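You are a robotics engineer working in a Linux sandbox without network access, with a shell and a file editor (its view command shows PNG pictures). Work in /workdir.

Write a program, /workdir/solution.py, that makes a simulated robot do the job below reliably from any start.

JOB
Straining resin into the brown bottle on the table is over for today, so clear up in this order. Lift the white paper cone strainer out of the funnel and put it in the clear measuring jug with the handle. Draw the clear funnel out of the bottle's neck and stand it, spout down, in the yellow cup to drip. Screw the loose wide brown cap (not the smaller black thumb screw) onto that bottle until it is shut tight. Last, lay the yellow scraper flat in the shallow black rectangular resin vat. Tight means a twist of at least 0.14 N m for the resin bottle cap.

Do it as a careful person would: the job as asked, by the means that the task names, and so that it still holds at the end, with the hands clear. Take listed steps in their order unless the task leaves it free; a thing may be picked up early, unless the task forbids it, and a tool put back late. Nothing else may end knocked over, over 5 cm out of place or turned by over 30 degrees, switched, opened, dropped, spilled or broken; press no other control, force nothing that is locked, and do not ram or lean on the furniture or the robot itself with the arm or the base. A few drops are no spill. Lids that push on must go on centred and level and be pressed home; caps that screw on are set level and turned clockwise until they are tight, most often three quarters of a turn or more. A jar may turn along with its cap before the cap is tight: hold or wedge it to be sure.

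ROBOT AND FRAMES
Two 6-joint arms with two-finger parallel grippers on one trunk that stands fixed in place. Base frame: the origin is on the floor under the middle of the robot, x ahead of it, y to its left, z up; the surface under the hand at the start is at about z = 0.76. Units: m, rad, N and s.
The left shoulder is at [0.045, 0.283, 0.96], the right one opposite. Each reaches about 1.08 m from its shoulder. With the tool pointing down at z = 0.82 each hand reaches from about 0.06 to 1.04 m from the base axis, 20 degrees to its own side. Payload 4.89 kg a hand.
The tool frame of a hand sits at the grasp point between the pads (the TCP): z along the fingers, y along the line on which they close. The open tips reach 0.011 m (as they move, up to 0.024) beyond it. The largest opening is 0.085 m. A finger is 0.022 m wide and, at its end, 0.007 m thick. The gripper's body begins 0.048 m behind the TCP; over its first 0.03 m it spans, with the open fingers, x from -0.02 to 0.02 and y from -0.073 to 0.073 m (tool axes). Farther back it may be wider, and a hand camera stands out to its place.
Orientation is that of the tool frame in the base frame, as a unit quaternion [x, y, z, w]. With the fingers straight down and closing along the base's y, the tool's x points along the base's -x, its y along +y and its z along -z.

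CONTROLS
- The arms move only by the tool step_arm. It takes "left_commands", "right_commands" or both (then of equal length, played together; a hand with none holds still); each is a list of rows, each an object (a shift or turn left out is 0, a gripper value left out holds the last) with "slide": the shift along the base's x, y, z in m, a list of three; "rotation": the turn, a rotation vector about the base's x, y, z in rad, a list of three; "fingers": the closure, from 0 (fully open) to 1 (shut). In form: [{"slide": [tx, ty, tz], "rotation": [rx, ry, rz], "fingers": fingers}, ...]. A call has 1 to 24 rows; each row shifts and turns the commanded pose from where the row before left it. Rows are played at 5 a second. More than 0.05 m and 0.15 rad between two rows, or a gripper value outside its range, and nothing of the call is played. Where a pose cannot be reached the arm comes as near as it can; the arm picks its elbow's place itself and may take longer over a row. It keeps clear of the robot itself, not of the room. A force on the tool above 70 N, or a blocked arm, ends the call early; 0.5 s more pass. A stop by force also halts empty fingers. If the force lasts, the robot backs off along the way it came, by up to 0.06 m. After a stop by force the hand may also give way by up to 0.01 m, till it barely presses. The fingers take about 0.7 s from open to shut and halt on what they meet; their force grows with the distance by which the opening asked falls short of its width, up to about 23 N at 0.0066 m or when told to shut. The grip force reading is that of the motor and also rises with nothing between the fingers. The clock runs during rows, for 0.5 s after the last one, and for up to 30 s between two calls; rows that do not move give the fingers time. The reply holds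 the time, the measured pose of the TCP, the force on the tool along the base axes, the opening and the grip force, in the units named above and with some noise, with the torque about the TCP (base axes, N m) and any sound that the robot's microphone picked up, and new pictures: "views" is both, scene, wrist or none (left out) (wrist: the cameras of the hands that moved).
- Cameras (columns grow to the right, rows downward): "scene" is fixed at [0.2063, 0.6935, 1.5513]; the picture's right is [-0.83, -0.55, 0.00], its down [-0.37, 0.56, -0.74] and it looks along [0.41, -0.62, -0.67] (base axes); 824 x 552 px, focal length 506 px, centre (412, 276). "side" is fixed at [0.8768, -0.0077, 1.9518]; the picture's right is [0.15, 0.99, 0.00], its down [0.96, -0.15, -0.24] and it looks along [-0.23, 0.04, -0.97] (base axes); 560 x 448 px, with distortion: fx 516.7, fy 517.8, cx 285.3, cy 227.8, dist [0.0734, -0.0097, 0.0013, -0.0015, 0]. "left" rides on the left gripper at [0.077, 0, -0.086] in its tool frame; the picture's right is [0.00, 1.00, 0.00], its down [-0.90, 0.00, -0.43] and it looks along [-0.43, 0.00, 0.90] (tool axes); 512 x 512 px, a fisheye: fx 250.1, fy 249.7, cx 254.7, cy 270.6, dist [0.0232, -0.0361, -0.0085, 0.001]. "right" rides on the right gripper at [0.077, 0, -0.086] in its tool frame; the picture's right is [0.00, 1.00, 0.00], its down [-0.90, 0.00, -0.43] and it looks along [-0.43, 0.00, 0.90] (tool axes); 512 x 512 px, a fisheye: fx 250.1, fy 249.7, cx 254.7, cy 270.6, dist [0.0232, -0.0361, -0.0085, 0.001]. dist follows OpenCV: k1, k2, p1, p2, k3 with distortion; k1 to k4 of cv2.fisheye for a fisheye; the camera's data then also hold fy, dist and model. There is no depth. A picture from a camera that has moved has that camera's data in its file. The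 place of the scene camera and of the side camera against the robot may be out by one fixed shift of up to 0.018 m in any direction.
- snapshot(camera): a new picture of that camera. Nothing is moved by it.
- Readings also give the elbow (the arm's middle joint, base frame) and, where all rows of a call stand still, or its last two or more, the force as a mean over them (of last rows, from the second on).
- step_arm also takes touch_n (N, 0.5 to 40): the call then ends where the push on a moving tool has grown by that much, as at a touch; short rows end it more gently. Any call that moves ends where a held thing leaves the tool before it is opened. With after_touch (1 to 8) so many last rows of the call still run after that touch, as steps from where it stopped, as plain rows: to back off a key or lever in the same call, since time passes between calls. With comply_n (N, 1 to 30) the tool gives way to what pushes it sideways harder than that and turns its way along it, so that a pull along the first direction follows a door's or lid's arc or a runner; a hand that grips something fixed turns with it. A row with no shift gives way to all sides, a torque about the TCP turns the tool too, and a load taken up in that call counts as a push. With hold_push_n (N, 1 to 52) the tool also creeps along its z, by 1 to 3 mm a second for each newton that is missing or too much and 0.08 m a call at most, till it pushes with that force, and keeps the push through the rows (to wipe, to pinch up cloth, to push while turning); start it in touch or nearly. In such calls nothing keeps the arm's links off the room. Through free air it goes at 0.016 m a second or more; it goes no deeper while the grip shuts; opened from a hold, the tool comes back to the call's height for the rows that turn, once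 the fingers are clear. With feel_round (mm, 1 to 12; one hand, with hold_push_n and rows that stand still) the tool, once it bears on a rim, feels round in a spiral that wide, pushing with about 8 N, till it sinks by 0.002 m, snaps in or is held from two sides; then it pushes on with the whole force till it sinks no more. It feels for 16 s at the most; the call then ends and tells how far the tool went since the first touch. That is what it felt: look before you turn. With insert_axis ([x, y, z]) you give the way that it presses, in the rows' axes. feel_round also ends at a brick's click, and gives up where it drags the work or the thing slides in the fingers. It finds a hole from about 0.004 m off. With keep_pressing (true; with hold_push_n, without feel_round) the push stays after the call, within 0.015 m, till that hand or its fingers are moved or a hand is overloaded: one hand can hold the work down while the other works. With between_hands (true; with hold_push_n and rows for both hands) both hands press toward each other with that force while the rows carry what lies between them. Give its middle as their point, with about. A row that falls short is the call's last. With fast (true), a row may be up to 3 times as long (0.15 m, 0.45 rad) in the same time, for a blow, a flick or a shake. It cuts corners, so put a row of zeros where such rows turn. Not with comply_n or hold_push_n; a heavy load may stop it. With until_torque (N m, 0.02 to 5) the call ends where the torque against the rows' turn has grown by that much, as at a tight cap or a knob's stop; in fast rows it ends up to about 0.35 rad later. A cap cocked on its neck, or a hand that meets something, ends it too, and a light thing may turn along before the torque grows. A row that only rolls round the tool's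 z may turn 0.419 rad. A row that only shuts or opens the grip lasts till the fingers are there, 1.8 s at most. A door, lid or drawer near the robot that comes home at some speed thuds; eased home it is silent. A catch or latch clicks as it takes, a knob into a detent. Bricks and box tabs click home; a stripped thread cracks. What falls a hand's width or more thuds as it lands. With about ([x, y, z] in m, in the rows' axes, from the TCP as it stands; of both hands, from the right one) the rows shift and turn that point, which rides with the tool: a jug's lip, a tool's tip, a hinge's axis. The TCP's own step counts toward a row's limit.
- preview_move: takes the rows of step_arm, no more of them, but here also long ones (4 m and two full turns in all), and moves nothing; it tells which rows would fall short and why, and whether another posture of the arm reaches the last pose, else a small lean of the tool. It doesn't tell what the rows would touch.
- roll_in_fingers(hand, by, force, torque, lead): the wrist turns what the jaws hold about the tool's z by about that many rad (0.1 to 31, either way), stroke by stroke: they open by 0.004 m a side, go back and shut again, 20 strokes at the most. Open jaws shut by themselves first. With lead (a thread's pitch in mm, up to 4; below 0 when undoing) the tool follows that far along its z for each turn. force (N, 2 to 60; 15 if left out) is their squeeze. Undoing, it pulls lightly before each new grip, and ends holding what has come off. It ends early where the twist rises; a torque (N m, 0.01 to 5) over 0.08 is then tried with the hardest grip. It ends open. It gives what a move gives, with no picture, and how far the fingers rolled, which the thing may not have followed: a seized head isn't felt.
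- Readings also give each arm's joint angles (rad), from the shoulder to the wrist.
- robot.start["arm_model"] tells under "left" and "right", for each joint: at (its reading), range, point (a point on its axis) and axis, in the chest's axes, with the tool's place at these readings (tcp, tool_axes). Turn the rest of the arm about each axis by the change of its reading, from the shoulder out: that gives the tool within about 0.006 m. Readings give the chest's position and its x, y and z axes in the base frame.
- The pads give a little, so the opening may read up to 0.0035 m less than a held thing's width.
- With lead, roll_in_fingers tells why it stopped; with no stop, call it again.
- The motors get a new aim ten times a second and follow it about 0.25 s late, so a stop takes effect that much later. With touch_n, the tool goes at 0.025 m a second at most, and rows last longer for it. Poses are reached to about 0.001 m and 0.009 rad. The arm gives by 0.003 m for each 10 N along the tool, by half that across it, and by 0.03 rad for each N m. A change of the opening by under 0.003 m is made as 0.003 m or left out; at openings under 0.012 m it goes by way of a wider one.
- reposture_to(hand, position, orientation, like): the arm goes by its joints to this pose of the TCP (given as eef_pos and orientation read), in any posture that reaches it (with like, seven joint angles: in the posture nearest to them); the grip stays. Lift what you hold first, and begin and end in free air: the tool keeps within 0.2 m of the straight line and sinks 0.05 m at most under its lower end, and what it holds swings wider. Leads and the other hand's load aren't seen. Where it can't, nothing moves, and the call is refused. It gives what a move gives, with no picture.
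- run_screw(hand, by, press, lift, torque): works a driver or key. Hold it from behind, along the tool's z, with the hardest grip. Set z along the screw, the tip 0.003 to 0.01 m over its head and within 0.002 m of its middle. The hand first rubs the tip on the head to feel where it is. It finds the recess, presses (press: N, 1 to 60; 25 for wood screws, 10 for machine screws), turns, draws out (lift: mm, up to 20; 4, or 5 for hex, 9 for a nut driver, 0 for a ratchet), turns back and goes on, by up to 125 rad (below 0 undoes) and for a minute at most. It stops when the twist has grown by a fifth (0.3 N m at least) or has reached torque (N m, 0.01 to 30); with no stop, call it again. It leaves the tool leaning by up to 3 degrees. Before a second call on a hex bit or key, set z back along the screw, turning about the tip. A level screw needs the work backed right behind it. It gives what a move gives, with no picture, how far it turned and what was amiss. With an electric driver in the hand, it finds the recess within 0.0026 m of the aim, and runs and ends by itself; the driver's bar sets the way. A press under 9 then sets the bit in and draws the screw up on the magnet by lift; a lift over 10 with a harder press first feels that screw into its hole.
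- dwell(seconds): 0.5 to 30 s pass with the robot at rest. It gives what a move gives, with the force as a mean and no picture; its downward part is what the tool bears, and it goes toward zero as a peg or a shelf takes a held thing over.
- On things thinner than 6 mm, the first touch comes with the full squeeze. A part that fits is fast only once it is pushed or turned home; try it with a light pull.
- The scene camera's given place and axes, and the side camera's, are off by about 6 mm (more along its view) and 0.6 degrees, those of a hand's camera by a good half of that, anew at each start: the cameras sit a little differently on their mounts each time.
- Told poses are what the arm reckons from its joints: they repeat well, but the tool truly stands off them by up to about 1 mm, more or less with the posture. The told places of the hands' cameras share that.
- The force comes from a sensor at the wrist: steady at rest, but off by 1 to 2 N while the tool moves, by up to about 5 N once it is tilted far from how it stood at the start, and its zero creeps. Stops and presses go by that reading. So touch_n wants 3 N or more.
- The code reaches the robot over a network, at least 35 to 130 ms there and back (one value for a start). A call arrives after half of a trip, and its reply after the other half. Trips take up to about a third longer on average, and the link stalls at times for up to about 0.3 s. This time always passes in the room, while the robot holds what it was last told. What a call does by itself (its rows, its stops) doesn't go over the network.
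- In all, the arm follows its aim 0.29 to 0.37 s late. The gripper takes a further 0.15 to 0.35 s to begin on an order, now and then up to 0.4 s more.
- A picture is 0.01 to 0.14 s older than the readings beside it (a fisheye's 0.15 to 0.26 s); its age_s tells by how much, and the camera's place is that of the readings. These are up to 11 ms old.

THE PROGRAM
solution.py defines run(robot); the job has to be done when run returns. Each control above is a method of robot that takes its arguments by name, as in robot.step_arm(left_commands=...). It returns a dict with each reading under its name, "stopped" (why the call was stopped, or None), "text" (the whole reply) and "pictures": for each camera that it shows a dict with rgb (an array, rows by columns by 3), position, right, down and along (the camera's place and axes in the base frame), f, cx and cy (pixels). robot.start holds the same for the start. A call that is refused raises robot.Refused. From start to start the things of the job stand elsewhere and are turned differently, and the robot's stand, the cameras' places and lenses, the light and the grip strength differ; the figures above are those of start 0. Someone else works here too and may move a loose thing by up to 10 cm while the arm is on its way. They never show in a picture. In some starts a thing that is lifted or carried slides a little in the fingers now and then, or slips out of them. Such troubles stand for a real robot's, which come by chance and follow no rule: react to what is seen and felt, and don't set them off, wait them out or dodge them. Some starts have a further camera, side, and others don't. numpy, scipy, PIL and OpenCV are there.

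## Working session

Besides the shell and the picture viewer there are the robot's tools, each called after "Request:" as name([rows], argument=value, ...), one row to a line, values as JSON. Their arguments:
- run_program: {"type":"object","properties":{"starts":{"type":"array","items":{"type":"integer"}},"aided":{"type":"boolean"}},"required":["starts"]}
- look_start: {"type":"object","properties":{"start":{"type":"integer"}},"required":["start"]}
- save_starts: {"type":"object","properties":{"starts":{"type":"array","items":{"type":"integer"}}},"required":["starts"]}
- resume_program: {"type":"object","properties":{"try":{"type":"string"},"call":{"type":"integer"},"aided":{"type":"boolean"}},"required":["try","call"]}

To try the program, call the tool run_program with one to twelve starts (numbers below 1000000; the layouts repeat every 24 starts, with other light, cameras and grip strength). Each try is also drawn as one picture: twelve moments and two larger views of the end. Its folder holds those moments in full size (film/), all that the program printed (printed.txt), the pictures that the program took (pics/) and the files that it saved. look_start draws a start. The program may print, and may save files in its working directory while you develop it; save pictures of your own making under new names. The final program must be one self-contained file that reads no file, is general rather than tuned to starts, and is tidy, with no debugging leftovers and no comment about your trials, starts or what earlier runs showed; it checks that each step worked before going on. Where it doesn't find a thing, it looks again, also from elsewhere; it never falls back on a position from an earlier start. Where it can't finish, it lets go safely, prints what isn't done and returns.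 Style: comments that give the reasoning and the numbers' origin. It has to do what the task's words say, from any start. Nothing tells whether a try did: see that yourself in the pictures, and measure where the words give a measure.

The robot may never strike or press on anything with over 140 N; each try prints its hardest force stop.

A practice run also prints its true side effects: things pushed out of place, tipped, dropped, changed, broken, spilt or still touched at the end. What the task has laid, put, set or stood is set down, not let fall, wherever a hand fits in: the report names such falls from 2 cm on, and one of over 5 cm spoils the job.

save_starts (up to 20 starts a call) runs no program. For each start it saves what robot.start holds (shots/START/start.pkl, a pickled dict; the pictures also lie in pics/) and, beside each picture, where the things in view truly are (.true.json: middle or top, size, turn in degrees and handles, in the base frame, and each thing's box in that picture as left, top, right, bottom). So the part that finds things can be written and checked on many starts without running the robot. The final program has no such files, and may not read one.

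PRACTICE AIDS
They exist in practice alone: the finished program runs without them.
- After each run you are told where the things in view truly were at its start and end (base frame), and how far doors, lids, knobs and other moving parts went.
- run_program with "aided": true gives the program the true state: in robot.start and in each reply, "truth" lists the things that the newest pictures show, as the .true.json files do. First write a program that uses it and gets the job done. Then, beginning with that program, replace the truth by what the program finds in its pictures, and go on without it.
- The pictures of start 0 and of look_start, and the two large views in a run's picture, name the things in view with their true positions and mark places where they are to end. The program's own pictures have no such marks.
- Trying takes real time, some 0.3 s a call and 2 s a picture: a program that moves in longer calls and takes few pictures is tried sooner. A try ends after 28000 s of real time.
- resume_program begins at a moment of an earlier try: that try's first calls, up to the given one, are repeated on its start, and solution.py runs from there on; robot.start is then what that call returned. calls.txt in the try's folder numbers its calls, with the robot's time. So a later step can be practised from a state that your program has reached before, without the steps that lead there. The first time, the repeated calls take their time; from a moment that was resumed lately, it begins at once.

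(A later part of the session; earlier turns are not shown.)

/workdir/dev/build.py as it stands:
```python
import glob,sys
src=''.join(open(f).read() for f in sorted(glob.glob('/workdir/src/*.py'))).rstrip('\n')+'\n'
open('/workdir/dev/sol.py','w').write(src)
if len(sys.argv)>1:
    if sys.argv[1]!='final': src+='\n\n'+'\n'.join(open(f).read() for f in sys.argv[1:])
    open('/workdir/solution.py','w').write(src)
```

```bash
cd /workdir && python dev/build.py dev/hook.py && wc -l solution.py && cat dev/lg.py dev/res.py dev/ed.py && cat dev/off.py
```

```text
1536 solution.py
"compact view of logs: lg.py [-a] run-prefix"
import sys,glob,re
A=sys.argv[1:]; full='-a' in A; A=[a for a in A if a!='-a']
runs=sorted(glob.glob('/workdir/runs/*')); pre=A[0] if A else runs[-1].split('/')[-1][:3]
for r in runs:
    if not r.split('/')[-1].startswith(pre): continue
    print('==',r.split('/')[-1]); plan=[]
    for l in open(r+'/log.txt'):
        if 'joints allow' in l: continue
        l=l.rstrip(); e=re.search(r'err (\[.*?\])',l); big=e and max(map(abs,eval(e.group(1))[:2]))>2
        sc=re.search(r'\[\((\d\.\d+), (\d\.\d+)\)',l); low=sc and float(sc.group(1))*float(sc.group(2))<0.3
        m=re.search(r'plan_(pick|hold) \((\w+).*-> \((\S+) (\w+)',l)
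        if m: plan.append(f'{m.group(2)[:4]}:{m.group(4)[0]}{float(m.group(3)):.1f}')
        ck=re.search(r'check_load.*-> (\d\.\d+)',l)
        if full or 'RAISED' in l or ('STOP' in l and "['touch']" not in l) or 'False' in l or big or low or (ck and float(ck.group(1))<0.35) or 'NOTE' in l:
            print('  ',re.sub(r' \[0\.0[15], 0\.0[15],[^\]]*\]','',l)[:230])
    print('   plan',*plan)
def resumed(robot,run,call):
    "a Job with the state that the given run had at its last picture before call"
    S=_pickle.load(open(f'/workdir/runs/{run}/state.pkl','rb')); st=S[max(k for k in S if k<=call)]
    j=Job(robot); j.things,j.load=st['things'],st['load']; _N[0]=call
    import os
    sv=f'/workdir/runs/{run}/survey.pkl'
    sv=_pickle.load(open(sv,'rb')); _pickle.dump(sv,open('survey.pkl','wb')); j.mount=sv[3]; j.clutter=Clutter.__new__(Clutter); j.clutter.field,j.clutter.origin=sv[1],sv[2]
    for h,l in j.load.items():
        if l: j.things[l[0]]=j.tool(h)@l[1]
    return j
def tr(j,*names):
    T=_truth(j.reading)
    for n in names:
        t=T.get(_TN[n]); _log('   truth',n,t and (t['centre'],t['tilt'],t['yaw']))
def short(j,h):
    r=j.reading; _log('  ',np.round(r[h+'_eef_pos'],4).tolist(),'F',r[h+'_force'],'M',r[h+'_moment'],'w',r[h+'_width'],[l for l in r['text'].split('\n') if not l.startswith(('left','right','chest','time'))])
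def sub(f,a,b):
    f='/workdir/src/'+f if not f.startswith(('/','dev')) else f
    s=open(f).read(); assert s.count(a)==1,(f,a,s.count(a)); open(f,'w').write(s.replace(a,b))
def between(f,a,b,new):
    f='/workdir/src/'+f if not f.startswith(('/','dev')) else f
    s=open(f).read(); i=s.index(a); k=s.index(b,i) if b else len(s); open(f,'w').write(s[:i]+new+s[k:])
"offline helpers on the real program"
import sys,os,time,json,glob,pickle; sys.path.insert(0,'/workdir/dev')
os.system('python /workdir/dev/build.py')
import util as U
from sol import *
import sol
from mont import mont
CAM_AXES=np.array([[0,1,0],[-0.9026,0,-0.4305],[-0.4305,0,0.9026]])
def mkview(f,opening=0.085,mount=np.zeros(6)):
    p=U.load(f); A=np.array([p['right'],p['down'],p['along']]); R=A.T@CAM_AXES
    tool=frame(p['position']-R@np.array([0.077,0,-0.086]),R)
    v=View(p,tool,opening,mount); v.rgb=p['rgb']; v.tool=tool; v.name=os.path.basename(f)[:-4]; return v
def survey(run):
    V={h:[mkview(f) for f in sorted(glob.glob(f'/workdir/runs/{run}/pics/*_{h}.png'))[:6]] for h in SIDE}
    table=table_colour(V['left']+V['right']); c=f'/workdir/runs/{run}/mount.pkl'
    if os.path.exists(c): M=pickle.load(open(c,'rb'))
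    else:
        M={h:calibrate(V[h],table) for h in SIDE}; pickle.dump(M,open(c,'wb'))
    for h in SIDE:
        for v in V[h]: v.set_mount(M[h])
    return V['left']+V['right'],table,M
def masked(v):
    im=U.bgr(v.rgb); c,_=cv2.findContours(1-v.clear,cv2.RETR_LIST,cv2.CHAIN_APPROX_NONE); cv2.drawContours(im,c,-1,(0,255,0)); return im
def g8(a,lo,hi): return (np.clip((a-lo)/(hi-lo),0,1)*255).astype(np.uint8)
def flip(a): return np.ascontiguousarray(a[::-1,::-1])
RUNS=['011_start%d'%k for k in (16,14,7,15,6,2)]
def overlay(v,name,pose,size=400,pad=1.25,dots=True):
    sh=SHAPES[name] if isinstance(name,str) else name
    px=v.project(carry(pose,sh.points))[0]; c=(px.max(0)+px.min(0))/2; h=max(np.ptp(px,axis=0).max()/2*pad,12); s=size/(2*h)
    A=np.array([[s,0,size/2-s*c[0]],[0,s,size/2-s*c[1]]]); im=cv2.warpAffine(U.bgr(v.rgb),A,(size,size),flags=cv2.INTER_CUBIC)
    if dots:
        P=v.project(carry(pose,sh.edges(carry(np.linalg.inv(pose),v.eye))[0]))[0]
        for p in P@A[:,:2].T+A[:,2]: cv2.circle(im,tuple((p*8).round().astype(int)),8,(0,255,0),-1,cv2.LINE_AA,3)
    return im
M0={'left':U.Q0['left'],'right':U.Q0['right']}
def v0(run,name,opening=0.085): return mkview(f'/workdir/runs/{run}/pics/{name}.png',opening,M0[name.split('_')[1]])
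class Fake:
    class Refused(Exception): pass
def restore(run,n,hands=None):
    "a Job as it was at picture call n, and its views"
    S=pickle.load(open(f'/workdir/runs/{run}/state.pkl','rb')); st=S[n]; f=Fake(); f.start=dict(st['reading']); j=Job(f)
    j.things,j.load,j.mount=st['things'],st['load'],st['mount']
    if os.path.exists(f'/workdir/runs/{run}/survey.pkl'):
        sv=pickle.load(open(f'/workdir/runs/{run}/survey.pkl','rb')); j.clutter=Clutter.__new__(Clutter); j.clutter.field,j.clutter.origin=sv[1],sv[2]
        if n<=5: j.mount=sv[3]
    nums=sorted({os.path.basename(p)[:3] for p in glob.glob(f'/workdir/runs/{run}/pics/*.png')}-{'000'}); num=nums[sorted(S).index(n)]
    j.reading['pictures']={h:U.load(p) for h in SIDE for p in glob.glob(f'/workdir/runs/{run}/pics/{num}_{h}.png')}
    V=j.views_in_reading(list(j.reading['pictures']))
    for v in V: v.rgb=j.reading['pictures'][v.hand]['rgb']
    return j,V
TN={'strainer':'paint strainer','funnel':'funnel','cup':'plastic cup','jug':'measuring jug','bottle':'grey resin bottle','cap':'resin bottle cap','vat':'resin vat','scraper':'plastic scraper'}
def truth_of(j): return {x['name']:x for x in j.reading.get('truth') or []}
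def ov(v,name,pose,size=400,pad=1.25,focus=None):
    "overlay with the mask's outline; focus: (point, radius)"
    sh=SHAPES[name]
    px=v.project(carry(pose,sh.points) if focus is None else focus[0]+focus[1]*np.r_[np.eye(3),-np.eye(3)])[0]; c=(px.max(0)+px.min(0))/2; h=max(np.ptp(px,axis=0).max()/2*pad,12); s=size/(2*h)
    A=np.array([[s,0,size/2-s*c[0]],[0,s,size/2-s*c[1]]]); im=cv2.warpAffine(U.bgr(v.rgb),A,(size,size),flags=cv2.INTER_CUBIC); im=(255*(im/255)**0.8).astype(np.uint8)
    m=cv2.warpAffine(v.clear,A,(size,size),flags=cv2.INTER_NEAREST); cv2.drawContours(im,cv2.findContours(1-m,cv2.RETR_LIST,cv2.CHAIN_APPROX_NONE)[0],-1,(255,0,255))
    P=v.project(carry(pose,sh.edges(carry(np.linalg.inv(pose),v.eye))[0]))[0]
    for p in P@A[:,:2].T+A[:,2]: cv2.circle(im,tuple((p*8).round().astype(int)),10,(0,255,0),-1,cv2.LINE_AA,3)
    return im
def sheet(ims,n=4):
    while len(ims)%n: ims.append(ims[0]*0)
    cv2.imwrite('/workdir/out/m1.png',np.vstack([np.hstack(ims[i:i+n]) for i in range(0,len(ims),n)]))
```

Request:
run_program(starts=[2,3,4,5,6], aided=true)

```text
start 2: the program ran to its end; ended at 186 s after 73 calls; force stops 0; side effects: strainer is still touched; picture: runs/019_start2/film.png
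truly, at the start (base frame, m): paint strainer middle [0.655, 0.124, 0.98], turned -81.0 degrees; measuring jug middle [0.455, 0.243, 0.832], turned -96.0 degrees; funnel middle [0.656, 0.12, 0.934], turned -81.0 degrees; plastic beaker top [0.624, -0.033, 0.764], turned 77.0 degrees; grey resin bottle middle [0.655, 0.124, 0.844], turned -123.0 degrees; plastic scraper middle [0.725, -0.166, 0.765], turned -177.0 degrees; vat top [0.555, -0.23, 0.764], turned -75.0 degrees; plastic cup middle [0.624, -0.033, 0.81], turned 77.0 degrees; resin vat middle [0.555, -0.23, 0.773], turned -75.0 degrees
truly, at the end (base frame, m): paint strainer middle [0.457, 0.258, 0.897], turned -71.0 degrees; measuring jug middle [0.455, 0.243, 0.832], turned -96.0 degrees; funnel middle [0.656, 0.12, 0.934], turned -78.0 degrees; plastic beaker top [0.624, -0.033, 0.764], turned 77.0 degrees; grey resin bottle middle [0.655, 0.124, 0.844], turned -123.0 degrees; plastic scraper middle [0.725, -0.166, 0.765], turned -177.0 degrees; vat top [0.555, -0.23, 0.764], turned -75.0 degrees; left table drawer middle [0.6, 0.266, 0.658], slid to 0.0 (shut 0.0, open 0.33); plastic cup middle [0.624, -0.033, 0.81], turned 77.0 degrees; printed plaque middle [0.803, 0.441, 0.844], turned -121.0 degrees; small easel middle [0.802, 0.442, 0.821], turned -121.0 degrees
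truly, parts that move: spray trigger turns from 0 (shut) to 26 (open) degrees: -0 at the start, -0 to -0 on the way, -0 at the end; easel back leg turns from 0 (shut) to 34 (open) degrees: -0 at the start, -0 to -0 on the way, -0 at the end; lamp swing arm turns from 0 (shut) to 80 (open) degrees: 0 at the start, 0 to 0 on the way, 0 at the end; left table drawer slides from 0 (shut) to 330 (open) mm: 0 at the start, 0 to 0 on the way, 0 at the end
Not done: the jug is not where it was

start 3: the program ran to its end; ended at 125 s after 41 calls; force stops 0; side effects: strainer is still touched; picture: runs/019_start3/film.png
truly, at the start (base frame, m): paint strainer middle [0.814, 0.066, 0.98], turned -145.0 degrees; measuring jug middle [0.658, 0.497, 0.832], turned -165.0 degrees; funnel middle [0.81, 0.063, 0.934], turned -145.0 degrees; plastic beaker top [0.659, 0.065, 0.764], turned 150.0 degrees; grey resin bottle middle [0.814, 0.066, 0.844], turned 173.0 degrees; plastic scraper middle [0.757, -0.113, 0.765], turned 126.0 degrees; vat top [0.885, -0.307, 0.764], turned 5.0 degrees; plastic cup middle [0.659, 0.065, 0.81], turned 150.0 degrees
truly, at the end (base frame, m): paint strainer middle [0.671, 0.5, 0.991], turned 146.0 degrees; measuring jug middle [0.658, 0.497, 0.832], turned -165.0 degrees; funnel middle [0.811, 0.063, 0.934], turned -143.0 degrees; plastic beaker top [0.659, 0.065, 0.764], turned 150.0 degrees; grey resin bottle middle [0.814, 0.066, 0.844], turned 173.0 degrees; plastic scraper middle [0.757, -0.113, 0.765], turned 126.0 degrees; vat top [0.885, -0.307, 0.764], turned 5.0 degrees; printed plaque middle [0.903, 0.441, 0.844], turned -121.0 degrees; small easel middle [0.902, 0.442, 0.821], turned -121.0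 degrees; easel back leg middle [0.936, 0.421, 0.819], turned to -0.0 degrees (shut 0.0, open 34.0); plastic cup middle [0.659, 0.065, 0.81], turned 150.0 degrees; left table drawer middle [0.7, 0.266, 0.658], slid to 0.0 (shut 0.0, open 0.33); lattice test print middle [1.073, 0.497, 0.781], turned -117.0 degrees
truly, parts that move: spray trigger turns from 0 (shut) to 26 (open) degrees: -0 at the start, -0 to -0 on the way, -0 at the end; left vat clamp turns from 0 (shut) to 90 (open) degrees: 0 at the start, 0 to 0 on the way, 0 at the end; easel back leg turns from 0 (shut) to 34 (open) degrees: -0 at the start, -0 to -0 on the way, -0 at the end; printer carriage slides from -88 (shut) to 55 (open) mm: -0 at the start, -0 to -0 on the way, -0 at the end; right vat clamp turns from 0 (shut) to 90 (open) degrees: 0 at the start, 0 to 0 on the way, 0 at the end; printer print button slides from 0 (shut) to 2 (open) mm: -0 at the start, -0 to -0 on the way, -0 at the end; printer power switch slides from 0 (shut) to 9 (open) mm: -0 at the start, -0 to -0 on the way, -0 at the end; left table drawer slides from 0 (shut) to 330 (open) mm: 0 at the start, 0 to 0 on the way, 0 at the end
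Not done: the left arm has no clear way

start 4: the program ran to its end; ended at 172 s after 67 calls; force stops 0; side effects: strainer is still touched; picture: runs/019_start4/film.png
truly, at the start (base frame, m): paint strainer middle [0.728, 0.108, 0.98], turned -89.0 degrees; measuring jug middle [0.627, 0.401, 0.832], turned -82.0 degrees; funnel middle [0.728, 0.104, 0.934], turned -89.0 degrees; plastic beaker top [0.534, -0.043, 0.764], turned -36.0 degrees; grey resin bottle middle [0.728, 0.108, 0.844], turned -130.0 degrees; plastic scraper middle [0.855, -0.093, 0.765], turned -103.0 degrees; vat top [0.727, -0.281, 0.764], turned -1.0 degrees; plastic cup middle [0.534, -0.043, 0.81], turned -36.0 degrees; resin vat middle [0.727, -0.281, 0.773], turned -1.0 degrees
truly, at the end (base frame, m): paint strainer middle [0.622, 0.413, 0.898], turned -73.0 degrees; measuring jug middle [0.627, 0.401, 0.832], turned -82.0 degrees; funnel middle [0.728, 0.104, 0.934], turned -89.0 degrees; plastic beaker top [0.534, -0.043, 0.764], turned -36.0 degrees; grey resin bottle middle [0.728, 0.108, 0.844], turned -130.0 degrees; plastic scraper middle [0.855, -0.093, 0.765], turned -103.0 degrees; vat top [0.727, -0.281, 0.764], turned -1.0 degrees; left table drawer middle [0.7, 0.316, 0.658], slid to 0.0 (shut 0.0, open 0.33); plastic cup middle [0.534, -0.043, 0.81], turned -36.0 degrees; printed plaque middle [0.903, 0.491, 0.844], turned -121.0 degrees; small easel middle [0.902, 0.492, 0.821], turned -121.0 degrees; build plate middle [0.969, 0.276, 0.804], turned -75.0 degrees; crumpled paper towel middle [0.942, 0.309, 0.765], its own corners [[0.936, 0.378, 0.764], [0.883, 0.301, 0.76], [0.963, 0.165, 0.766], [0.986, 0.317, 0.76]], 82%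 lying open; easel back leg middle [0.936, 0.471, 0.819], turned to -0.0 degrees (shut 0.0, open 34.0); resin bottle cap middle [0.929, -0.039, 0.771], turned -90.0 degrees; plate thumb screw middle [0.991, 0.039, 0.768], turned -90.0 degrees
truly, parts that move: spray trigger turns from 0 (shut) to 26 (open) degrees: -0 at the start, -0 to -0 on the way, -0 at the end; left table drawer slides from 0 (shut) to 330 (open) mm: 0 at the start, 0 to 0 on the way, 0 at the end; middle table drawer slides from 0 (shut) to 330 (open) mm: 0 at the start, 0 to 0 on the way, 0 at the end; easel back leg turns from 0 (shut) to 34 (open) degrees: -0 at the start, -0 to -0 on the way, -0 at the end
Not done: the jug is not where it was

start 5: the program ran to its end; ended at 162 s after 64 calls; force stops 0; side effects: strainer is still touched; picture: runs/019_start5/film.png
truly, at the start (base frame, m): paint strainer middle [0.754, 0.099, 0.98], turned -164.0 degrees; measuring jug middle [0.501, 0.224, 0.832], turned -94.0 degrees; funnel middle [0.75, 0.098, 0.934], turned -164.0 degrees; plastic beaker top [0.643, 0.099, 0.764], turned -160.0 degrees; grey resin bottle middle [0.754, 0.099, 0.844], turned 154.0 degrees; plastic scraper middle [0.693, -0.083, 0.765], turned -129.0 degrees; vat top [0.555, -0.34, 0.764], turned 149.0 degrees; plastic cup middle [0.643, 0.099, 0.81], turned -160.0 degrees
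truly, at the end (base frame, m): paint strainer middle [0.501, 0.239, 0.896], turned 146.0 degrees; measuring jug middle [0.501, 0.224, 0.832], turned -94.0 degrees; funnel middle [0.75, 0.097, 0.934], turned -161.0 degrees; plastic beaker top [0.643, 0.099, 0.764], turned -160.0 degrees; grey resin bottle middle [0.754, 0.099, 0.844], turned 154.0 degrees; plastic scraper middle [0.693, -0.083, 0.765], turned -129.0 degrees; vat top [0.555, -0.34, 0.764], turned 149.0 degrees; plastic cup middle [0.643, 0.099, 0.81], turned -160.0 degrees; left table drawer middle [0.65, 0.316, 0.658], slid to 0.0 (shut 0.0, open 0.33); printed plaque middle [0.853, 0.491, 0.844], turned -121.0 degrees; small easel middle [0.852, 0.492, 0.821], turned -121.0 degrees; crumpled paper towel middle [0.892, 0.309, 0.765], its own corners [[0.886, 0.378, 0.764], [0.833, 0.301, 0.76], [0.913, 0.165, 0.766], [0.936, 0.317, 0.76]], 82% lying open; resin bottle cap middle [0.879, -0.039, 0.771], turned -90.0 degrees; build plate middle [0.919, 0.276, 0.804], turned -75.0 degrees; easel back leg middle [0.886, 0.471, 0.819], turned to -0.0 degrees (shut 0.0, open 34.0); plate thumb screw middle [0.941, 0.039, 0.768], turned -90.0 degrees
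truly, parts that move: spray trigger turns from 0 (shut) to 26 (open) degrees: -0 at the start, -0 to -0 on the way, -0 at the end; left vat clamp turns from 0 (shut) to 90 (open) degrees: 0 at the start, 0 to 0 on the way, 0 at the end; printer carriage slides from -88 (shut) to 55 (open) mm: -0 at the start, -0 to -0 on the way, -0 at the end; right vat clamp turns from 0 (shut) to 90 (open) degrees: 0 at the start, 0 to 0 on the way, 0 at the end; printer home button slides from 0 (shut) to 2 (open) mm: -0 at the start, -0 to -0 on the way, -0 at the end; printer clean button slides from 0 (shut) to 2 (open) mm: -0 at the start, -0 to -0 on the way, -0 at the end; printer up button slides from 0 (shut) to 2 (open) mm: -0 at the start, -0 to -0 on the way, -0 at the end; easel back leg turns from 0 (shut) to 34 (open) degrees: -0 at the start, -0 to -0 on the way, -0 at the end
Not done: the jug is not where it was

start 6: the program ran to its end; ended at 158 s after 56 calls; force stops 0; side effects: strainer is still touched; picture: runs/019_start6/film.png
truly, at the start (base frame, m): paint strainer middle [0.896, 0.055, 0.98], turned -154.0 degrees; measuring jug middle [0.68, 0.134, 0.832], turned 165.0 degrees; funnel middle [0.892, 0.053, 0.934], turned -154.0 degrees; plastic beaker top [0.564, -0.018, 0.764], turned -52.0 degrees; grey resin bottle middle [0.896, 0.055, 0.844], turned 164.0 degrees; plastic scraper middle [0.945, -0.206, 0.765], turned -156.0 degrees; vat top [0.654, -0.296, 0.764], turned 145.0 degrees; plastic cup middle [0.564, -0.018, 0.81], turned -52.0 degrees; resin vat middle [0.654, -0.296, 0.773], turned 145.0 degrees
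truly, at the end (base frame, m): paint strainer middle [0.692, 0.131, 0.993], turned 145.0 degrees; measuring jug middle [0.68, 0.134, 0.832], turned 165.0 degrees; funnel middle [0.892, 0.052, 0.934], turned -152.0 degrees; plastic beaker top [0.564, -0.018, 0.764], turned -52.0 degrees; grey resin bottle middle [0.896, 0.055, 0.844], turned 164.0 degrees; plastic scraper middle [0.945, -0.206, 0.765], turned -156.0 degrees; vat top [0.654, -0.296, 0.764], turned 145.0 degrees; plastic cup middle [0.564, -0.018, 0.81], turned -52.0 degrees; build plate middle [0.969, 0.226, 0.804], turned -75.0 degrees; crumpled paper towel middle [0.942, 0.259, 0.765], its own corners [[0.936, 0.328, 0.764], [0.883, 0.251, 0.76], [0.963, 0.115, 0.766], [0.986, 0.267, 0.76]], 82% lying open; printed plaque middle [0.903, 0.441, 0.844], turned -121.0 degrees; small easel middle [0.902, 0.442, 0.821], turned -121.0 degrees; easel back leg middle [0.936, 0.421, 0.819], turned to -0.0 degrees (shut 0.0, open 34.0); left table drawer middle [0.7, 0.266, 0.658], slid to 0.0 (shut 0.0, open 0.33); printer up button middle [1.047, 0.241, 0.782], slid to -0.0 (shut 0.0, open 0.002); printer home button middle [1.052, 0.216, 0.782], slid to -0.0 (shut 0.0, open 0.002)
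truly, parts that move: spray trigger turns from 0 (shut) to 26 (open) degrees: -0 at the start, -0 to -0 on the way, -0 at the end; printer carriage slides from -88 (shut) to 55 (open) mm: -0 at the start, -0 to -0 on the way, -0 at the end; right vat clamp turns from 0 (shut) to 90 (open) degrees: 0 at the start, 0 to 0 on the way, 0 at the end; left vat clamp turns from 0 (shut) to 90 (open) degrees: 0 at the start, 0 to 0 on the way, 0 at the end; printer clean button slides from 0 (shut) to 2 (open) mm: -0 at the start, -0 to -0 on the way, -0 at the end; printer home button slides from 0 (shut) to 2 (open) mm: -0 at the start, -0 to -0 on the way, -0 at the end; printer print button slides from 0 (shut) to 2 (open) mm: -0 at the start, -0 to -0 on the way, -0 at the end; printer up button slides from 0 (shut) to 2 (open) mm: -0 at the start, -0 to -0 on the way, -0 at the end
Not done: the jug is not where it was
```

```bash
cd /workdir && python dev/lg.py -a 019_start2 | cut -c1-200 | head -70
```

```text
== 019_start2
   #5 t15 survey () -> None lamp [0.983, -0.193] lamp stand [1.153, -0.193] strainer [0.655, 0.124] funnel [0.655, 0.124] bottle [0.655, 0.124] cup [0.623, -0.035] jug [0.458, 0.258] vat [0.556, -0.23
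   #5 t15 plan_pick (strainer) -> (0.167 right .)
   #9 t40 spot (strainer) -> True strainer [0.656, 0.124, 0.918] tilt 1 yaw 95 | err [1, 0, 1] tilt 0 yaw -81.0 [(0.69, 0.96), (0.67, 0.96)]
   #11 t44 spot (strainer) -> True strainer [0.655, 0.125, 0.917] tilt 0 yaw 98 | err [0, 1, 0] tilt 0 yaw -81.0 [(0.77, 0.97), (0.51, 0.97)]
   #13 t48 grip (right strainer . 0.030) -> True w 0.0035
   #14 t50 watch (left [0.655, 0.124, 0.96] 0.200) -> None
   #17 t58 funnel_seated () -> True [0.889, 0.978] [0.87 0.45 0.29 0.  ]
   #19 t61 check_load (right) -> 0.675 strainer [0.657, 0.126, 0.999] tilt 2 yaw 99 | err [1, 1, -1] tilt 2 yaw -81.0 w 0.0035
   #22 t69 watch (left [0.458, 0.258, 0.905] 0.450) -> None
   #23 t70 check_load (right) -> 0.506 strainer [0.458, 0.257, 0.931] tilt 1 yaw 108 | err [0, 0, 0] tilt 2 yaw -71.0 w 0.0035
   #23 t70 spot (jug) -> True jug [0.455, 0.256, 0.76] tilt 0 yaw 0 | err [-1, -2, 0] tilt 0 yaw -96.0 [(0.61, 0.51), (0.6, 0.51)]
   #23 t70 line_up (strainer jug) -> [0.0027, 0.0031, 0.0] [0.52 0.74 0.65 0.65]
   #24 t71 bring (right 0.097) -> (. [0.39, 0.237, 0.955, 1.889, -0.015, -0.508])
   #26 t75 check_load (right) -> 0.660 strainer [0.459, 0.258, 0.889] tilt 1 yaw 108 | err [-1, 0, 1] tilt 1 yaw -71.0 w 0.0035
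   #26 t75 spot (jug) -> True jug [0.456, 0.256, 0.76] tilt 0 yaw 0 | err [-1, -1, 0] tilt 0 yaw -96.0 [(0.6, 0.53), (0.64, 0.48)]
   #26 t75 line_up (strainer jug) -> [0.0018, 0.0019, 0.0] [0.71 0.74 0.61 0.66]
   #28 t79 check_load (right) -> 0.676 strainer [0.458, 0.258, 0.834] tilt 1 yaw 108 | err [-1, 0, 0] tilt 1 yaw -71.0 w 0.0035
   #28 t79 spot (jug) -> False jug [0.456, 0.256, 0.76] tilt 0 yaw 0 | err [-1, -1, 0] tilt 0 yaw -96.0 [(0.2, 0.66), (0.15, 0.57)]
   #28 put (right) RAISED Trouble('the jug is not where it was')
   #28 move (strainer) RAISED Trouble('the jug is not where it was')
   #33 t93 spot (funnel) -> True funnel [0.654, 0.123, 0.893] tilt 1 yaw 100 | err [-1, -1, 2] tilt 2 yaw -78.0 [(0.95, 0.69), (0.9, 0.69)]
   #33 t93 spot (jug) -> True jug [0.459, 0.255, 0.76] tilt 0 yaw 0 | err [2, -2, 0] tilt 0 yaw -96.0 [(0.74, 0.41), (0.73, 0.41)]
   #33 t93 spot (cup) -> True cup [0.604, -0.0, 0.76] tilt 0 yaw -0 [(0.4, 0.66), (0.37, 0.66)]
   #33 t93 spot (scraper) -> True scraper [0.727, -0.182, 0.76] tilt 0 yaw -167 | err [2, -16, 0] tilt 0 yaw -177.0 [(0.98, 0.78), (0.95, 0.79)]
   #33 t93 spot (vat) -> True vat [0.557, -0.231, 0.76] tilt 0 yaw 105 | err [2, -1, 1] tilt 0 yaw -75.0 [(0.79, 0.73)]
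   #33 t93 spot (cap) -> False cap [0.83, -0.09, 0.76] tilt 0 yaw 0 [(0.5, 0.33), (0.0, 0.0)]
   #33 t93 recover () -> None  cpu 1.1
   #34 t95 check_load (right) -> 0.431 strainer [0.488, -0.494, 1.033] tilt 2 yaw 41 | err [2, 2, 4] tilt 1 yaw -139.0 w 0.0035
   #37 t105 watch (left [0.459, 0.255, 0.905] 0.450) -> None
   #38 t106 check_load (right) -> 0.593 strainer [0.46, 0.25, 0.928] tilt 2 yaw 107 | err [-1, 0, 0] tilt 2 yaw -72.0 w 0.0035
   #38 t106 spot (jug) -> True jug [0.456, 0.255, 0.76] tilt 0 yaw 0 | err [-1, -2, 0] tilt 0 yaw -96.0 [(0.63, 0.47), (0.62, 0.47)]
   #38 t106 line_up (strainer jug) -> [0.0016, 0.0029, 0.0] [0.57 0.66 0.64 0.65]
   #39 t107 bring (right 0.097) -> (. [0.39, 0.236, 0.956, 1.889, 0.002, -0.496])
   #41 t110 check_load (right) -> 0.674 strainer [0.458, 0.258, 0.888] tilt 0 yaw 108 | err [0, 0, 0] tilt 0 yaw -71.0 w 0.0035
   #41 t110 spot (jug) -> True jug [0.455, 0.256, 0.76] tilt 0 yaw 0 | err [-1, -1, 0] tilt 0 yaw -96.0 [(0.62, 0.56), (0.63, 0.51)]
   #41 t110 line_up (strainer jug) -> [0.0015, 0.0022, 0.0] [0.72 0.75 0.63 0.64]
   #43 t114 check_load (right) -> 0.667 strainer [0.456, 0.257, 0.835] tilt 1 yaw 108 | err [-1, 0, 0] tilt 0 yaw -71.0 w 0.0035
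   #43 t114 spot (jug) -> False jug [0.455, 0.256, 0.76] tilt 0 yaw 0 | err [-1, -1, 0] tilt 0 yaw -96.0 [(0.17, 0.65), (0.16, 0.61)]
   #43 put (right) RAISED Trouble('the jug is not where it was')
   #43 move (strainer) RAISED Trouble('the jug is not where it was')
   #48 t129 spot (funnel) -> True funnel [0.653, 0.123, 0.894] tilt 2 yaw 100 | err [-2, 0, 3] tilt 2 yaw -78.0 [(0.95, 0.64), (0.92, 0.64)]
   #48 t129 spot (jug) -> True jug [0.459, 0.256, 0.76] tilt 0 yaw 0 | err [3, -2, 0] tilt 0 yaw -96.0 [(0.72, 0.4), (0.33, 0.45)]
   #48 t129 spot (cup) -> True cup [0.606, -0.002, 0.76] tilt 0 yaw -0 [(0.51, 0.62), (0.37, 0.64)]
   #48 t129 spot (scraper) -> True scraper [0.727, -0.186, 0.76] tilt 0 yaw -161 | err [2, -20, 0] tilt 0 yaw -177.0 [(0.98, 0.74), (0.98, 0.73)]
   #48 t129 spot (vat) -> True vat [0.557, -0.231, 0.76] tilt 0 yaw 105 | err [2, -1, 1] tilt 0 yaw -75.0 [(0.78, 0.77)]
   #48 t129 spot (cap) -> False cap [0.83, -0.09, 0.76] tilt 0 yaw 0 [(0.48, 0.31), (0.0, 0.0)]
   #48 t129 recover () -> None  cpu 1.1
   #49 t130 check_load (right) -> 0.430 strainer [0.489, -0.492, 1.033] tilt 2 yaw 41 | err [3, 3, 4] tilt 1 yaw -140.0 w 0.0035
   #52 t141 watch (left [0.459, 0.256, 0.905] 0.450) -> None
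   #53 t142 check_load (right) -> 0.618 strainer [0.46, 0.251, 0.928] tilt 2 yaw 107 | err [-1, 0, 0] tilt 2 yaw -72.0 w 0.0035
   #53 t142 spot (jug) -> True jug [0.455, 0.256, 0.76] tilt 0 yaw 0 | err [-1, -2, 0] tilt 0 yaw -96.0 [(0.59, 0.49), (0.16, 0.65)]
   #53 t142 line_up (strainer jug) -> [0.0017, 0.0026, 0.0] [0.58 0.73 0.63 0.65]
   #54 t143 bring (right 0.097) -> (. [0.391, 0.236, 0.955, 1.887, 0.003, -0.497])
   #56 t146 check_load (right) -> 0.640 strainer [0.458, 0.257, 0.888] tilt 0 yaw 108 | err [0, 0, 0] tilt 0 yaw -71.0 w 0.0035
   #56 t146 spot (jug) -> True jug [0.455, 0.256, 0.76] tilt 0 yaw 0 | err [-1, -2, 0] tilt 0 yaw -96.0 [(0.62, 0.52), (0.61, 0.52)]
   #56 t146 line_up (strainer jug) -> [0.0016, 0.0026, 0.0] [0.67 0.71 0.63 0.64]
   #58 t150 check_load (right) -> 0.686 strainer [0.456, 0.258, 0.833] tilt 0 yaw 108 | err [-1, 0, 0] tilt 0 yaw -71.0 w 0.0035
   #58 t150 spot (jug) -> False jug [0.455, 0.256, 0.76] tilt 0 yaw 0 | err [-1, -2, 0] tilt 0 yaw -96.0 [(0.19, 0.61), (0.17, 0.63)]
   #58 put (right) RAISED Trouble('the jug is not where it was')
   #58 move (strainer) RAISED Trouble('the jug is not where it was')
   #63 t164 spot (funnel) -> True funnel [0.652, 0.124, 0.895] tilt 2 yaw 100 | err [-2, 1, 3] tilt 2 yaw -78.0 [(0.94, 0.64), (0.92, 0.63)]
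   #63 t164 spot (jug) -> True jug [0.459, 0.256, 0.76] tilt 0 yaw 0 | err [3, -2, 0] tilt 0 yaw -96.0 [(0.76, 0.4), (0.42, 0.41)]
   #63 t164 spot (cup) -> True cup [0.606, -0.0, 0.76] tilt 0 yaw -0 [(0.47, 0.7), (0.31, 0.67)]
   #63 t164 spot (scraper) -> True scraper [0.727, -0.188, 0.76] tilt 0 yaw -159 | err [2, -22, 0] tilt 0 yaw -177.0 [(0.86, 0.72), (0.85, 0.72)]
   #63 t164 spot (vat) -> True vat [0.557, -0.23, 0.76] tilt 0 yaw 106 | err [2, 0, 1] tilt 0 yaw -75.0 [(0.79, 0.75)]
   #63 t164 spot (cap) -> False cap [0.83, -0.09, 0.76] tilt 0 yaw 0 [(0.49, 0.31), (0.0, 0.0)]
   #63 t164 recover () -> None  cpu 1.1
   #64 t166 check_load (right) -> 0.462 strainer [0.492, -0.489, 1.034] tilt 4 yaw 41 | err [2, 3, 6] tilt 1 yaw -139.0 w 0.0035
   #67 t176 watch (left [0.459, 0.256, 0.905] 0.450) -> None
```

```bash
cd /workdir && python dev/lg.py -a 019_start3 | cut -c1-200 | head -40;  python dev/lg.py -a 019_start6 | cut -c1-200 | head -40
```

```text
== 019_start3
   #5 t15 survey () -> None lamp [1.081, -0.193] lamp stand [1.251, -0.193] strainer [0.814, 0.066] funnel [0.814, 0.066] bottle [0.814, 0.066] cup [0.66, 0.066] jug [0.67, 0.501] vat [0.886, -0.308] 
   #5 t15 plan_pick (strainer) -> (0.100 left .)
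   #8 t36 spot (strainer) -> True strainer [0.812, 0.068, 0.918] tilt 0 yaw 35 | err [-2, 2, 1] tilt 0 yaw -145.0 [(0.72, 0.96), (0.71, 0.96)]
   #10 t40 spot (strainer) -> True strainer [0.813, 0.067, 0.918] tilt 0 yaw 35 | err [-2, 1, 1] tilt 0 yaw -145.0 [(0.73, 0.96), (0.72, 0.96)]
   #12 t44 grip (left strainer . 0.030) -> True w 0.0015
   #13 t48 watch (right [0.814, 0.066, 0.96] 0.200) -> None
   #16 t57 funnel_seated () -> True [0.888, 0.98] [0.73 0.28 0.14 0.16]
   #18 t60 check_load (left) -> 0.647 strainer [0.813, 0.068, 0.999] tilt 2 yaw 35 | err [-3, 1, 3] tilt 3 yaw -145.0 w 0.0015
   #22 t77 watch (right [0.67, 0.501, 0.905] 0.450) -> None
   #23 t79 check_load (left) -> 0.579 strainer [0.674, 0.499, 0.929] tilt 1 yaw 36 | err [0, 0, 0] tilt 3 yaw -144.0 w 0.0015
   #23 t79 spot (jug) -> True jug [0.673, 0.504, 0.76] tilt 0 yaw -0 | err [1, 3, 0] tilt 0 yaw -165.0 [(0.52, 0.54), (0.51, 0.54)]
   #23 t79 line_up (strainer jug) -> [-0.0015, -0.0026, 0.0] [0.66 0.65 0.75 0.57]
   #24 t80 bring (left 0.097) -> (. [0.649, 0.571, 0.955, 0.424, -0.085, -0.514])
   #26 t83 check_load (left) -> 0.520 strainer [0.671, 0.501, 0.887] tilt 1 yaw 35 | err [0, 0, 1] tilt 3 yaw -144.0 w 0.0015
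   #26 t83 spot (jug) -> True jug [0.67, 0.503, 0.76] tilt 0 yaw -0 | err [-2, 2, 0] tilt 0 yaw -165.0 [(0.5, 0.64), (0.18, 0.39)]
   #26 t83 line_up (strainer jug) -> [0.0004, -0.0016, 0.0] [0.7  0.64 0.57 0.55]
   #28 t88 check_load (left) -> 0.649 strainer [0.671, 0.5, 0.834] tilt 1 yaw 35 | err [0, 0, 1] tilt 3 yaw -144.0 w 0.0015
   #28 t88 spot (jug) -> False jug [0.67, 0.503, 0.76] tilt 0 yaw -0 | err [-2, 2, 0] tilt 0 yaw -165.0 [(0.28, 0.39), (0.15, 0.38)]
   #28 put (left) RAISED Trouble('the jug is not where it was')
   #28 move (strainer) RAISED Trouble('the jug is not where it was')
   #33 t105 spot (vat) -> True vat [0.884, -0.308, 0.76] tilt 0 yaw 4 [(0.68, 0.83), (0.42, 0.65)]
   #33 t105 spot (cup) -> False cup [0.66, 0.066, 0.76] tilt 0 yaw -0 [(0.35, 0.77), (0.96, 0.0)]
   #33 t105 spot (cap) -> True cap [0.93, -0.089, 0.76] tilt 0 yaw 0 [(0.8, 0.82), (0.59, 0.82)]
   #33 t105 spot (scraper) -> True scraper [0.76, -0.112, 0.76] tilt 0 yaw 125 | err [3, 1, 0] tilt 0 yaw 126.0 [(0.97, 0.54)]
   #33 t105 spot (funnel) -> True funnel [0.816, 0.066, 0.892] tilt 3 yaw 34 | err [1, 2, 1] tilt 4 yaw -143.0 [(0.71, 0.96), (0.7, 0.95)]
   #33 t105 spot (jug) -> True jug [0.675, 0.502, 0.76] tilt 0 yaw -0 | err [3, 2, 0] tilt 0 yaw -165.0 [(0.62, 0.81), (0.61, 0.81)]
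   #33 t105 recover () -> None  cpu 1.1
   #34 t107 check_load (left) -> 0.783 strainer [0.386, 0.392, 1.03] tilt 2 yaw -30 | err [0, 1, 1] tilt 2 yaw 152.0 w 0.0015
   #36 t117 watch (right [0.675, 0.502, 0.905] 0.450) -> None
   #37 t119 check_load (left) -> 0.675 strainer [0.674, 0.501, 0.93] tilt 0 yaw -36 | err [0, 2, 1] tilt 1 yaw 146.0 w 0.0015
   #37 t119 spot (jug) -> True jug [0.672, 0.502, 0.76] tilt 0 yaw 0 | err [0, 1, 0] tilt 0 yaw -165.0 [(0.56, 0.48), (0.28, 0.36)]
   #37 t119 line_up (strainer jug) -> [-0.0008, -0.0001, 0.0] [0.71 0.59 0.67 0.59]
   #38 t120 bring (left 0.097) -> (. [0.726, 0.545, 0.955, -0.814, -0.048, -0.5])
   #40 t124 check_load (left) -> 0.717 strainer [0.671, 0.501, 0.888] tilt 0 yaw -36 | err [-1, 1, 1] tilt 1 yaw 146.0 w 0.0015
   #40 t124 spot (jug) -> False jug [0.672, 0.502, 0.76] tilt 0 yaw 0 | err [0, 1, 0] tilt 0 yaw -165.0 [(0.54, 0.43), (0.18, 0.48)]
   #40 put (left) RAISED Trouble('the jug is not where it was')
   #40 move (strainer) RAISED Trouble('the jug is not where it was')
   #41 recover () RAISED NoWay('the left arm has no clear way')
   plan stra:l0.1
== 019_start6
   #5 t15 survey () -> None lamp [1.08, -0.193] lamp stand [1.25, -0.193] strainer [0.894, 0.055] funnel [0.894, 0.055] bottle [0.894, 0.055] cup [0.563, -0.02] jug [0.695, 0.13] vat [0.654, -0.297] s
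   #5 t15 plan_pick (strainer) -> (0.109 left .)
   #8 t36 spot (strainer) -> True strainer [0.894, 0.056, 0.918] tilt 0 yaw 26 | err [-2, 1, 1] tilt 0 yaw -154.0 [(0.7, 0.96), (0.39, 0.96)]
   #10 t39 spot (strainer) -> True strainer [0.895, 0.055, 0.918] tilt 1 yaw 25 | err [-1, 0, 1] tilt 0 yaw -154.0 [(0.75, 0.97), (0.49, 0.97)]
   #12 t43 grip (left strainer . 0.030) -> True w 0.0036
   #13 t48 watch (right [0.894, 0.055, 0.96] 0.200) -> None
   #16 t57 funnel_seated () -> True [0.887, 0.98] [0.67 0.23 0.15 0.11]
   #18 t60 check_load (left) -> 0.730 strainer [0.897, 0.055, 0.999] tilt 2 yaw 25 | err [-1, 0, 1] tilt 3 yaw -154.0 w 0.0036
   #21 t71 watch (right [0.695, 0.13, 0.905] 0.450) -> None
   #22 t72 check_load (left) -> 0.733 strainer [0.695, 0.128, 0.929] tilt 0 yaw 18 | err [0, -1, 0] tilt 2 yaw -161.0 w 0.0036
   #22 t72 spot (jug) -> True jug [0.695, 0.131, 0.76] tilt 0 yaw -0 | err [1, 1, 0] tilt 0 yaw 165.0 [(0.51, 0.6), (0.2, 0.46)]
   #22 t72 line_up (strainer jug) -> [-0.0004, -0.0002, 0.0] [0.69 0.5  0.91 0.52]
   #23 t73 bring (left 0.097) -> (. [0.674, 0.2, 0.955, 0.327, -0.033, -0.515])
   #25 t76 check_load (left) -> 0.643 strainer [0.695, 0.129, 0.888] tilt 1 yaw 18 | err [0, -1, 0] tilt 2 yaw -161.0 w 0.0036
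   #25 t76 spot (jug) -> True jug [0.695, 0.131, 0.76] tilt 0 yaw -0 | err [1, 1, 0] tilt 0 yaw 165.0 [(0.5, 0.59), (0.49, 0.59)]
   #25 t76 line_up (strainer jug) -> [-0.0002, -0.0004, 0.0] [0.77 0.48 0.62 0.54]
   #27 t80 check_load (left) -> 0.697 strainer [0.694, 0.128, 0.833] tilt 2 yaw 18 | err [0, -1, -1] tilt 2 yaw -161.0 w 0.0036
   #27 t80 spot (jug) -> False jug [0.695, 0.131, 0.76] tilt 0 yaw -0 | err [1, 1, 0] tilt 0 yaw 165.0 [(0.21, 0.45), (0.19, 0.41)]
   #27 put (left) RAISED Trouble('the jug is not where it was')
   #27 move (strainer) RAISED Trouble('the jug is not where it was')
   #31 t92 spot (scraper) -> True scraper [0.943, -0.207, 0.76] tilt 0 yaw -156 | err [-2, -1, 0] tilt 0 yaw -156.0 [(0.92, 0.91)]
   #31 t92 spot (cup) -> True cup [0.56, -0.022, 0.76] tilt 0 yaw -0 [(0.91, 0.89), (0.46, 0.86)]
   #31 t92 spot (funnel) -> True funnel [0.897, 0.051, 0.89] tilt 3 yaw 25 | err [-1, -1, -1] tilt 3 yaw -152.0 [(0.78, 0.97), (0.74, 0.97)]
   #31 t92 spot (jug) -> False jug [0.695, 0.131, 0.76] tilt 0 yaw -0 | err [1, 1, 0] tilt 0 yaw 165.0 [(0.34, 0.62), (0.32, 0.47)]
   #31 t92 spot (cap) -> True cap [0.925, -0.091, 0.76] tilt 0 yaw 0 [(0.78, 0.78), (0.58, 0.62)]
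   #31 t92 spot (vat) -> True vat [0.654, -0.296, 0.76] tilt 0 yaw 145 [(0.74, 0.78), (0.73, 0.78)]
   #31 t92 recover () -> None
   #32 t93 check_load (left) -> 0.714 strainer [0.389, 0.387, 1.029] tilt 2 yaw -42 | err [0, -2, 1] tilt 2 yaw 140.0 w 0.0036
   #34 t102 watch (right [0.695, 0.131, 0.905] 0.450) -> None
   #35 t103 check_load (left) -> 0.673 strainer [0.695, 0.131, 0.933] tilt 0 yaw -36 | err [0, -1, 1] tilt 1 yaw 145.0 w 0.0036
   #35 t103 spot (jug) -> True jug [0.692, 0.13, 0.76] tilt 0 yaw -0 | err [-2, -1, 0] tilt 0 yaw 165.0 [(0.55, 0.47), (0.54, 0.47)]
   #35 t103 line_up (strainer jug) -> [0.001, 0.0008, 0.0] [0.71 0.6  0.76 0.53]
   #36 t104 bring (left 0.097) -> (. [0.735, 0.189, 0.956, -0.613, -0.012, -0.495])
   #38 t107 check_load (left) -> 0.635 strainer [0.693, 0.131, 0.886] tilt 1 yaw -35 | err [-1, 0, 0] tilt 1 yaw 146.0 w 0.0036
   #38 t107 spot (jug) -> True jug [0.692, 0.129, 0.76] tilt 0 yaw -0 | err [-2, -1, 0] tilt 0 yaw 165.0 [(0.53, 0.61), (0.51, 0.61)]
   #38 t107 line_up (strainer jug) -> [0.0011, 0.0001, 0.0] [0.67 0.53 0.65 0.54]
   #40 t111 check_load (left) -> 0.666 strainer [0.692, 0.131, 0.834] tilt 0 yaw -35 | err [-1, -1, 1] tilt 1 yaw 145.0 w 0.0036
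   #40 t111 spot (jug) -> False jug [0.692, 0.129, 0.76] tilt 0 yaw -0 | err [-2, -1, 0] tilt 0 yaw 165.0 [(0.23, 0.53), (0.18, 0.56)]
   #40 put (left) RAISED Trouble('the jug is not where it was')
```

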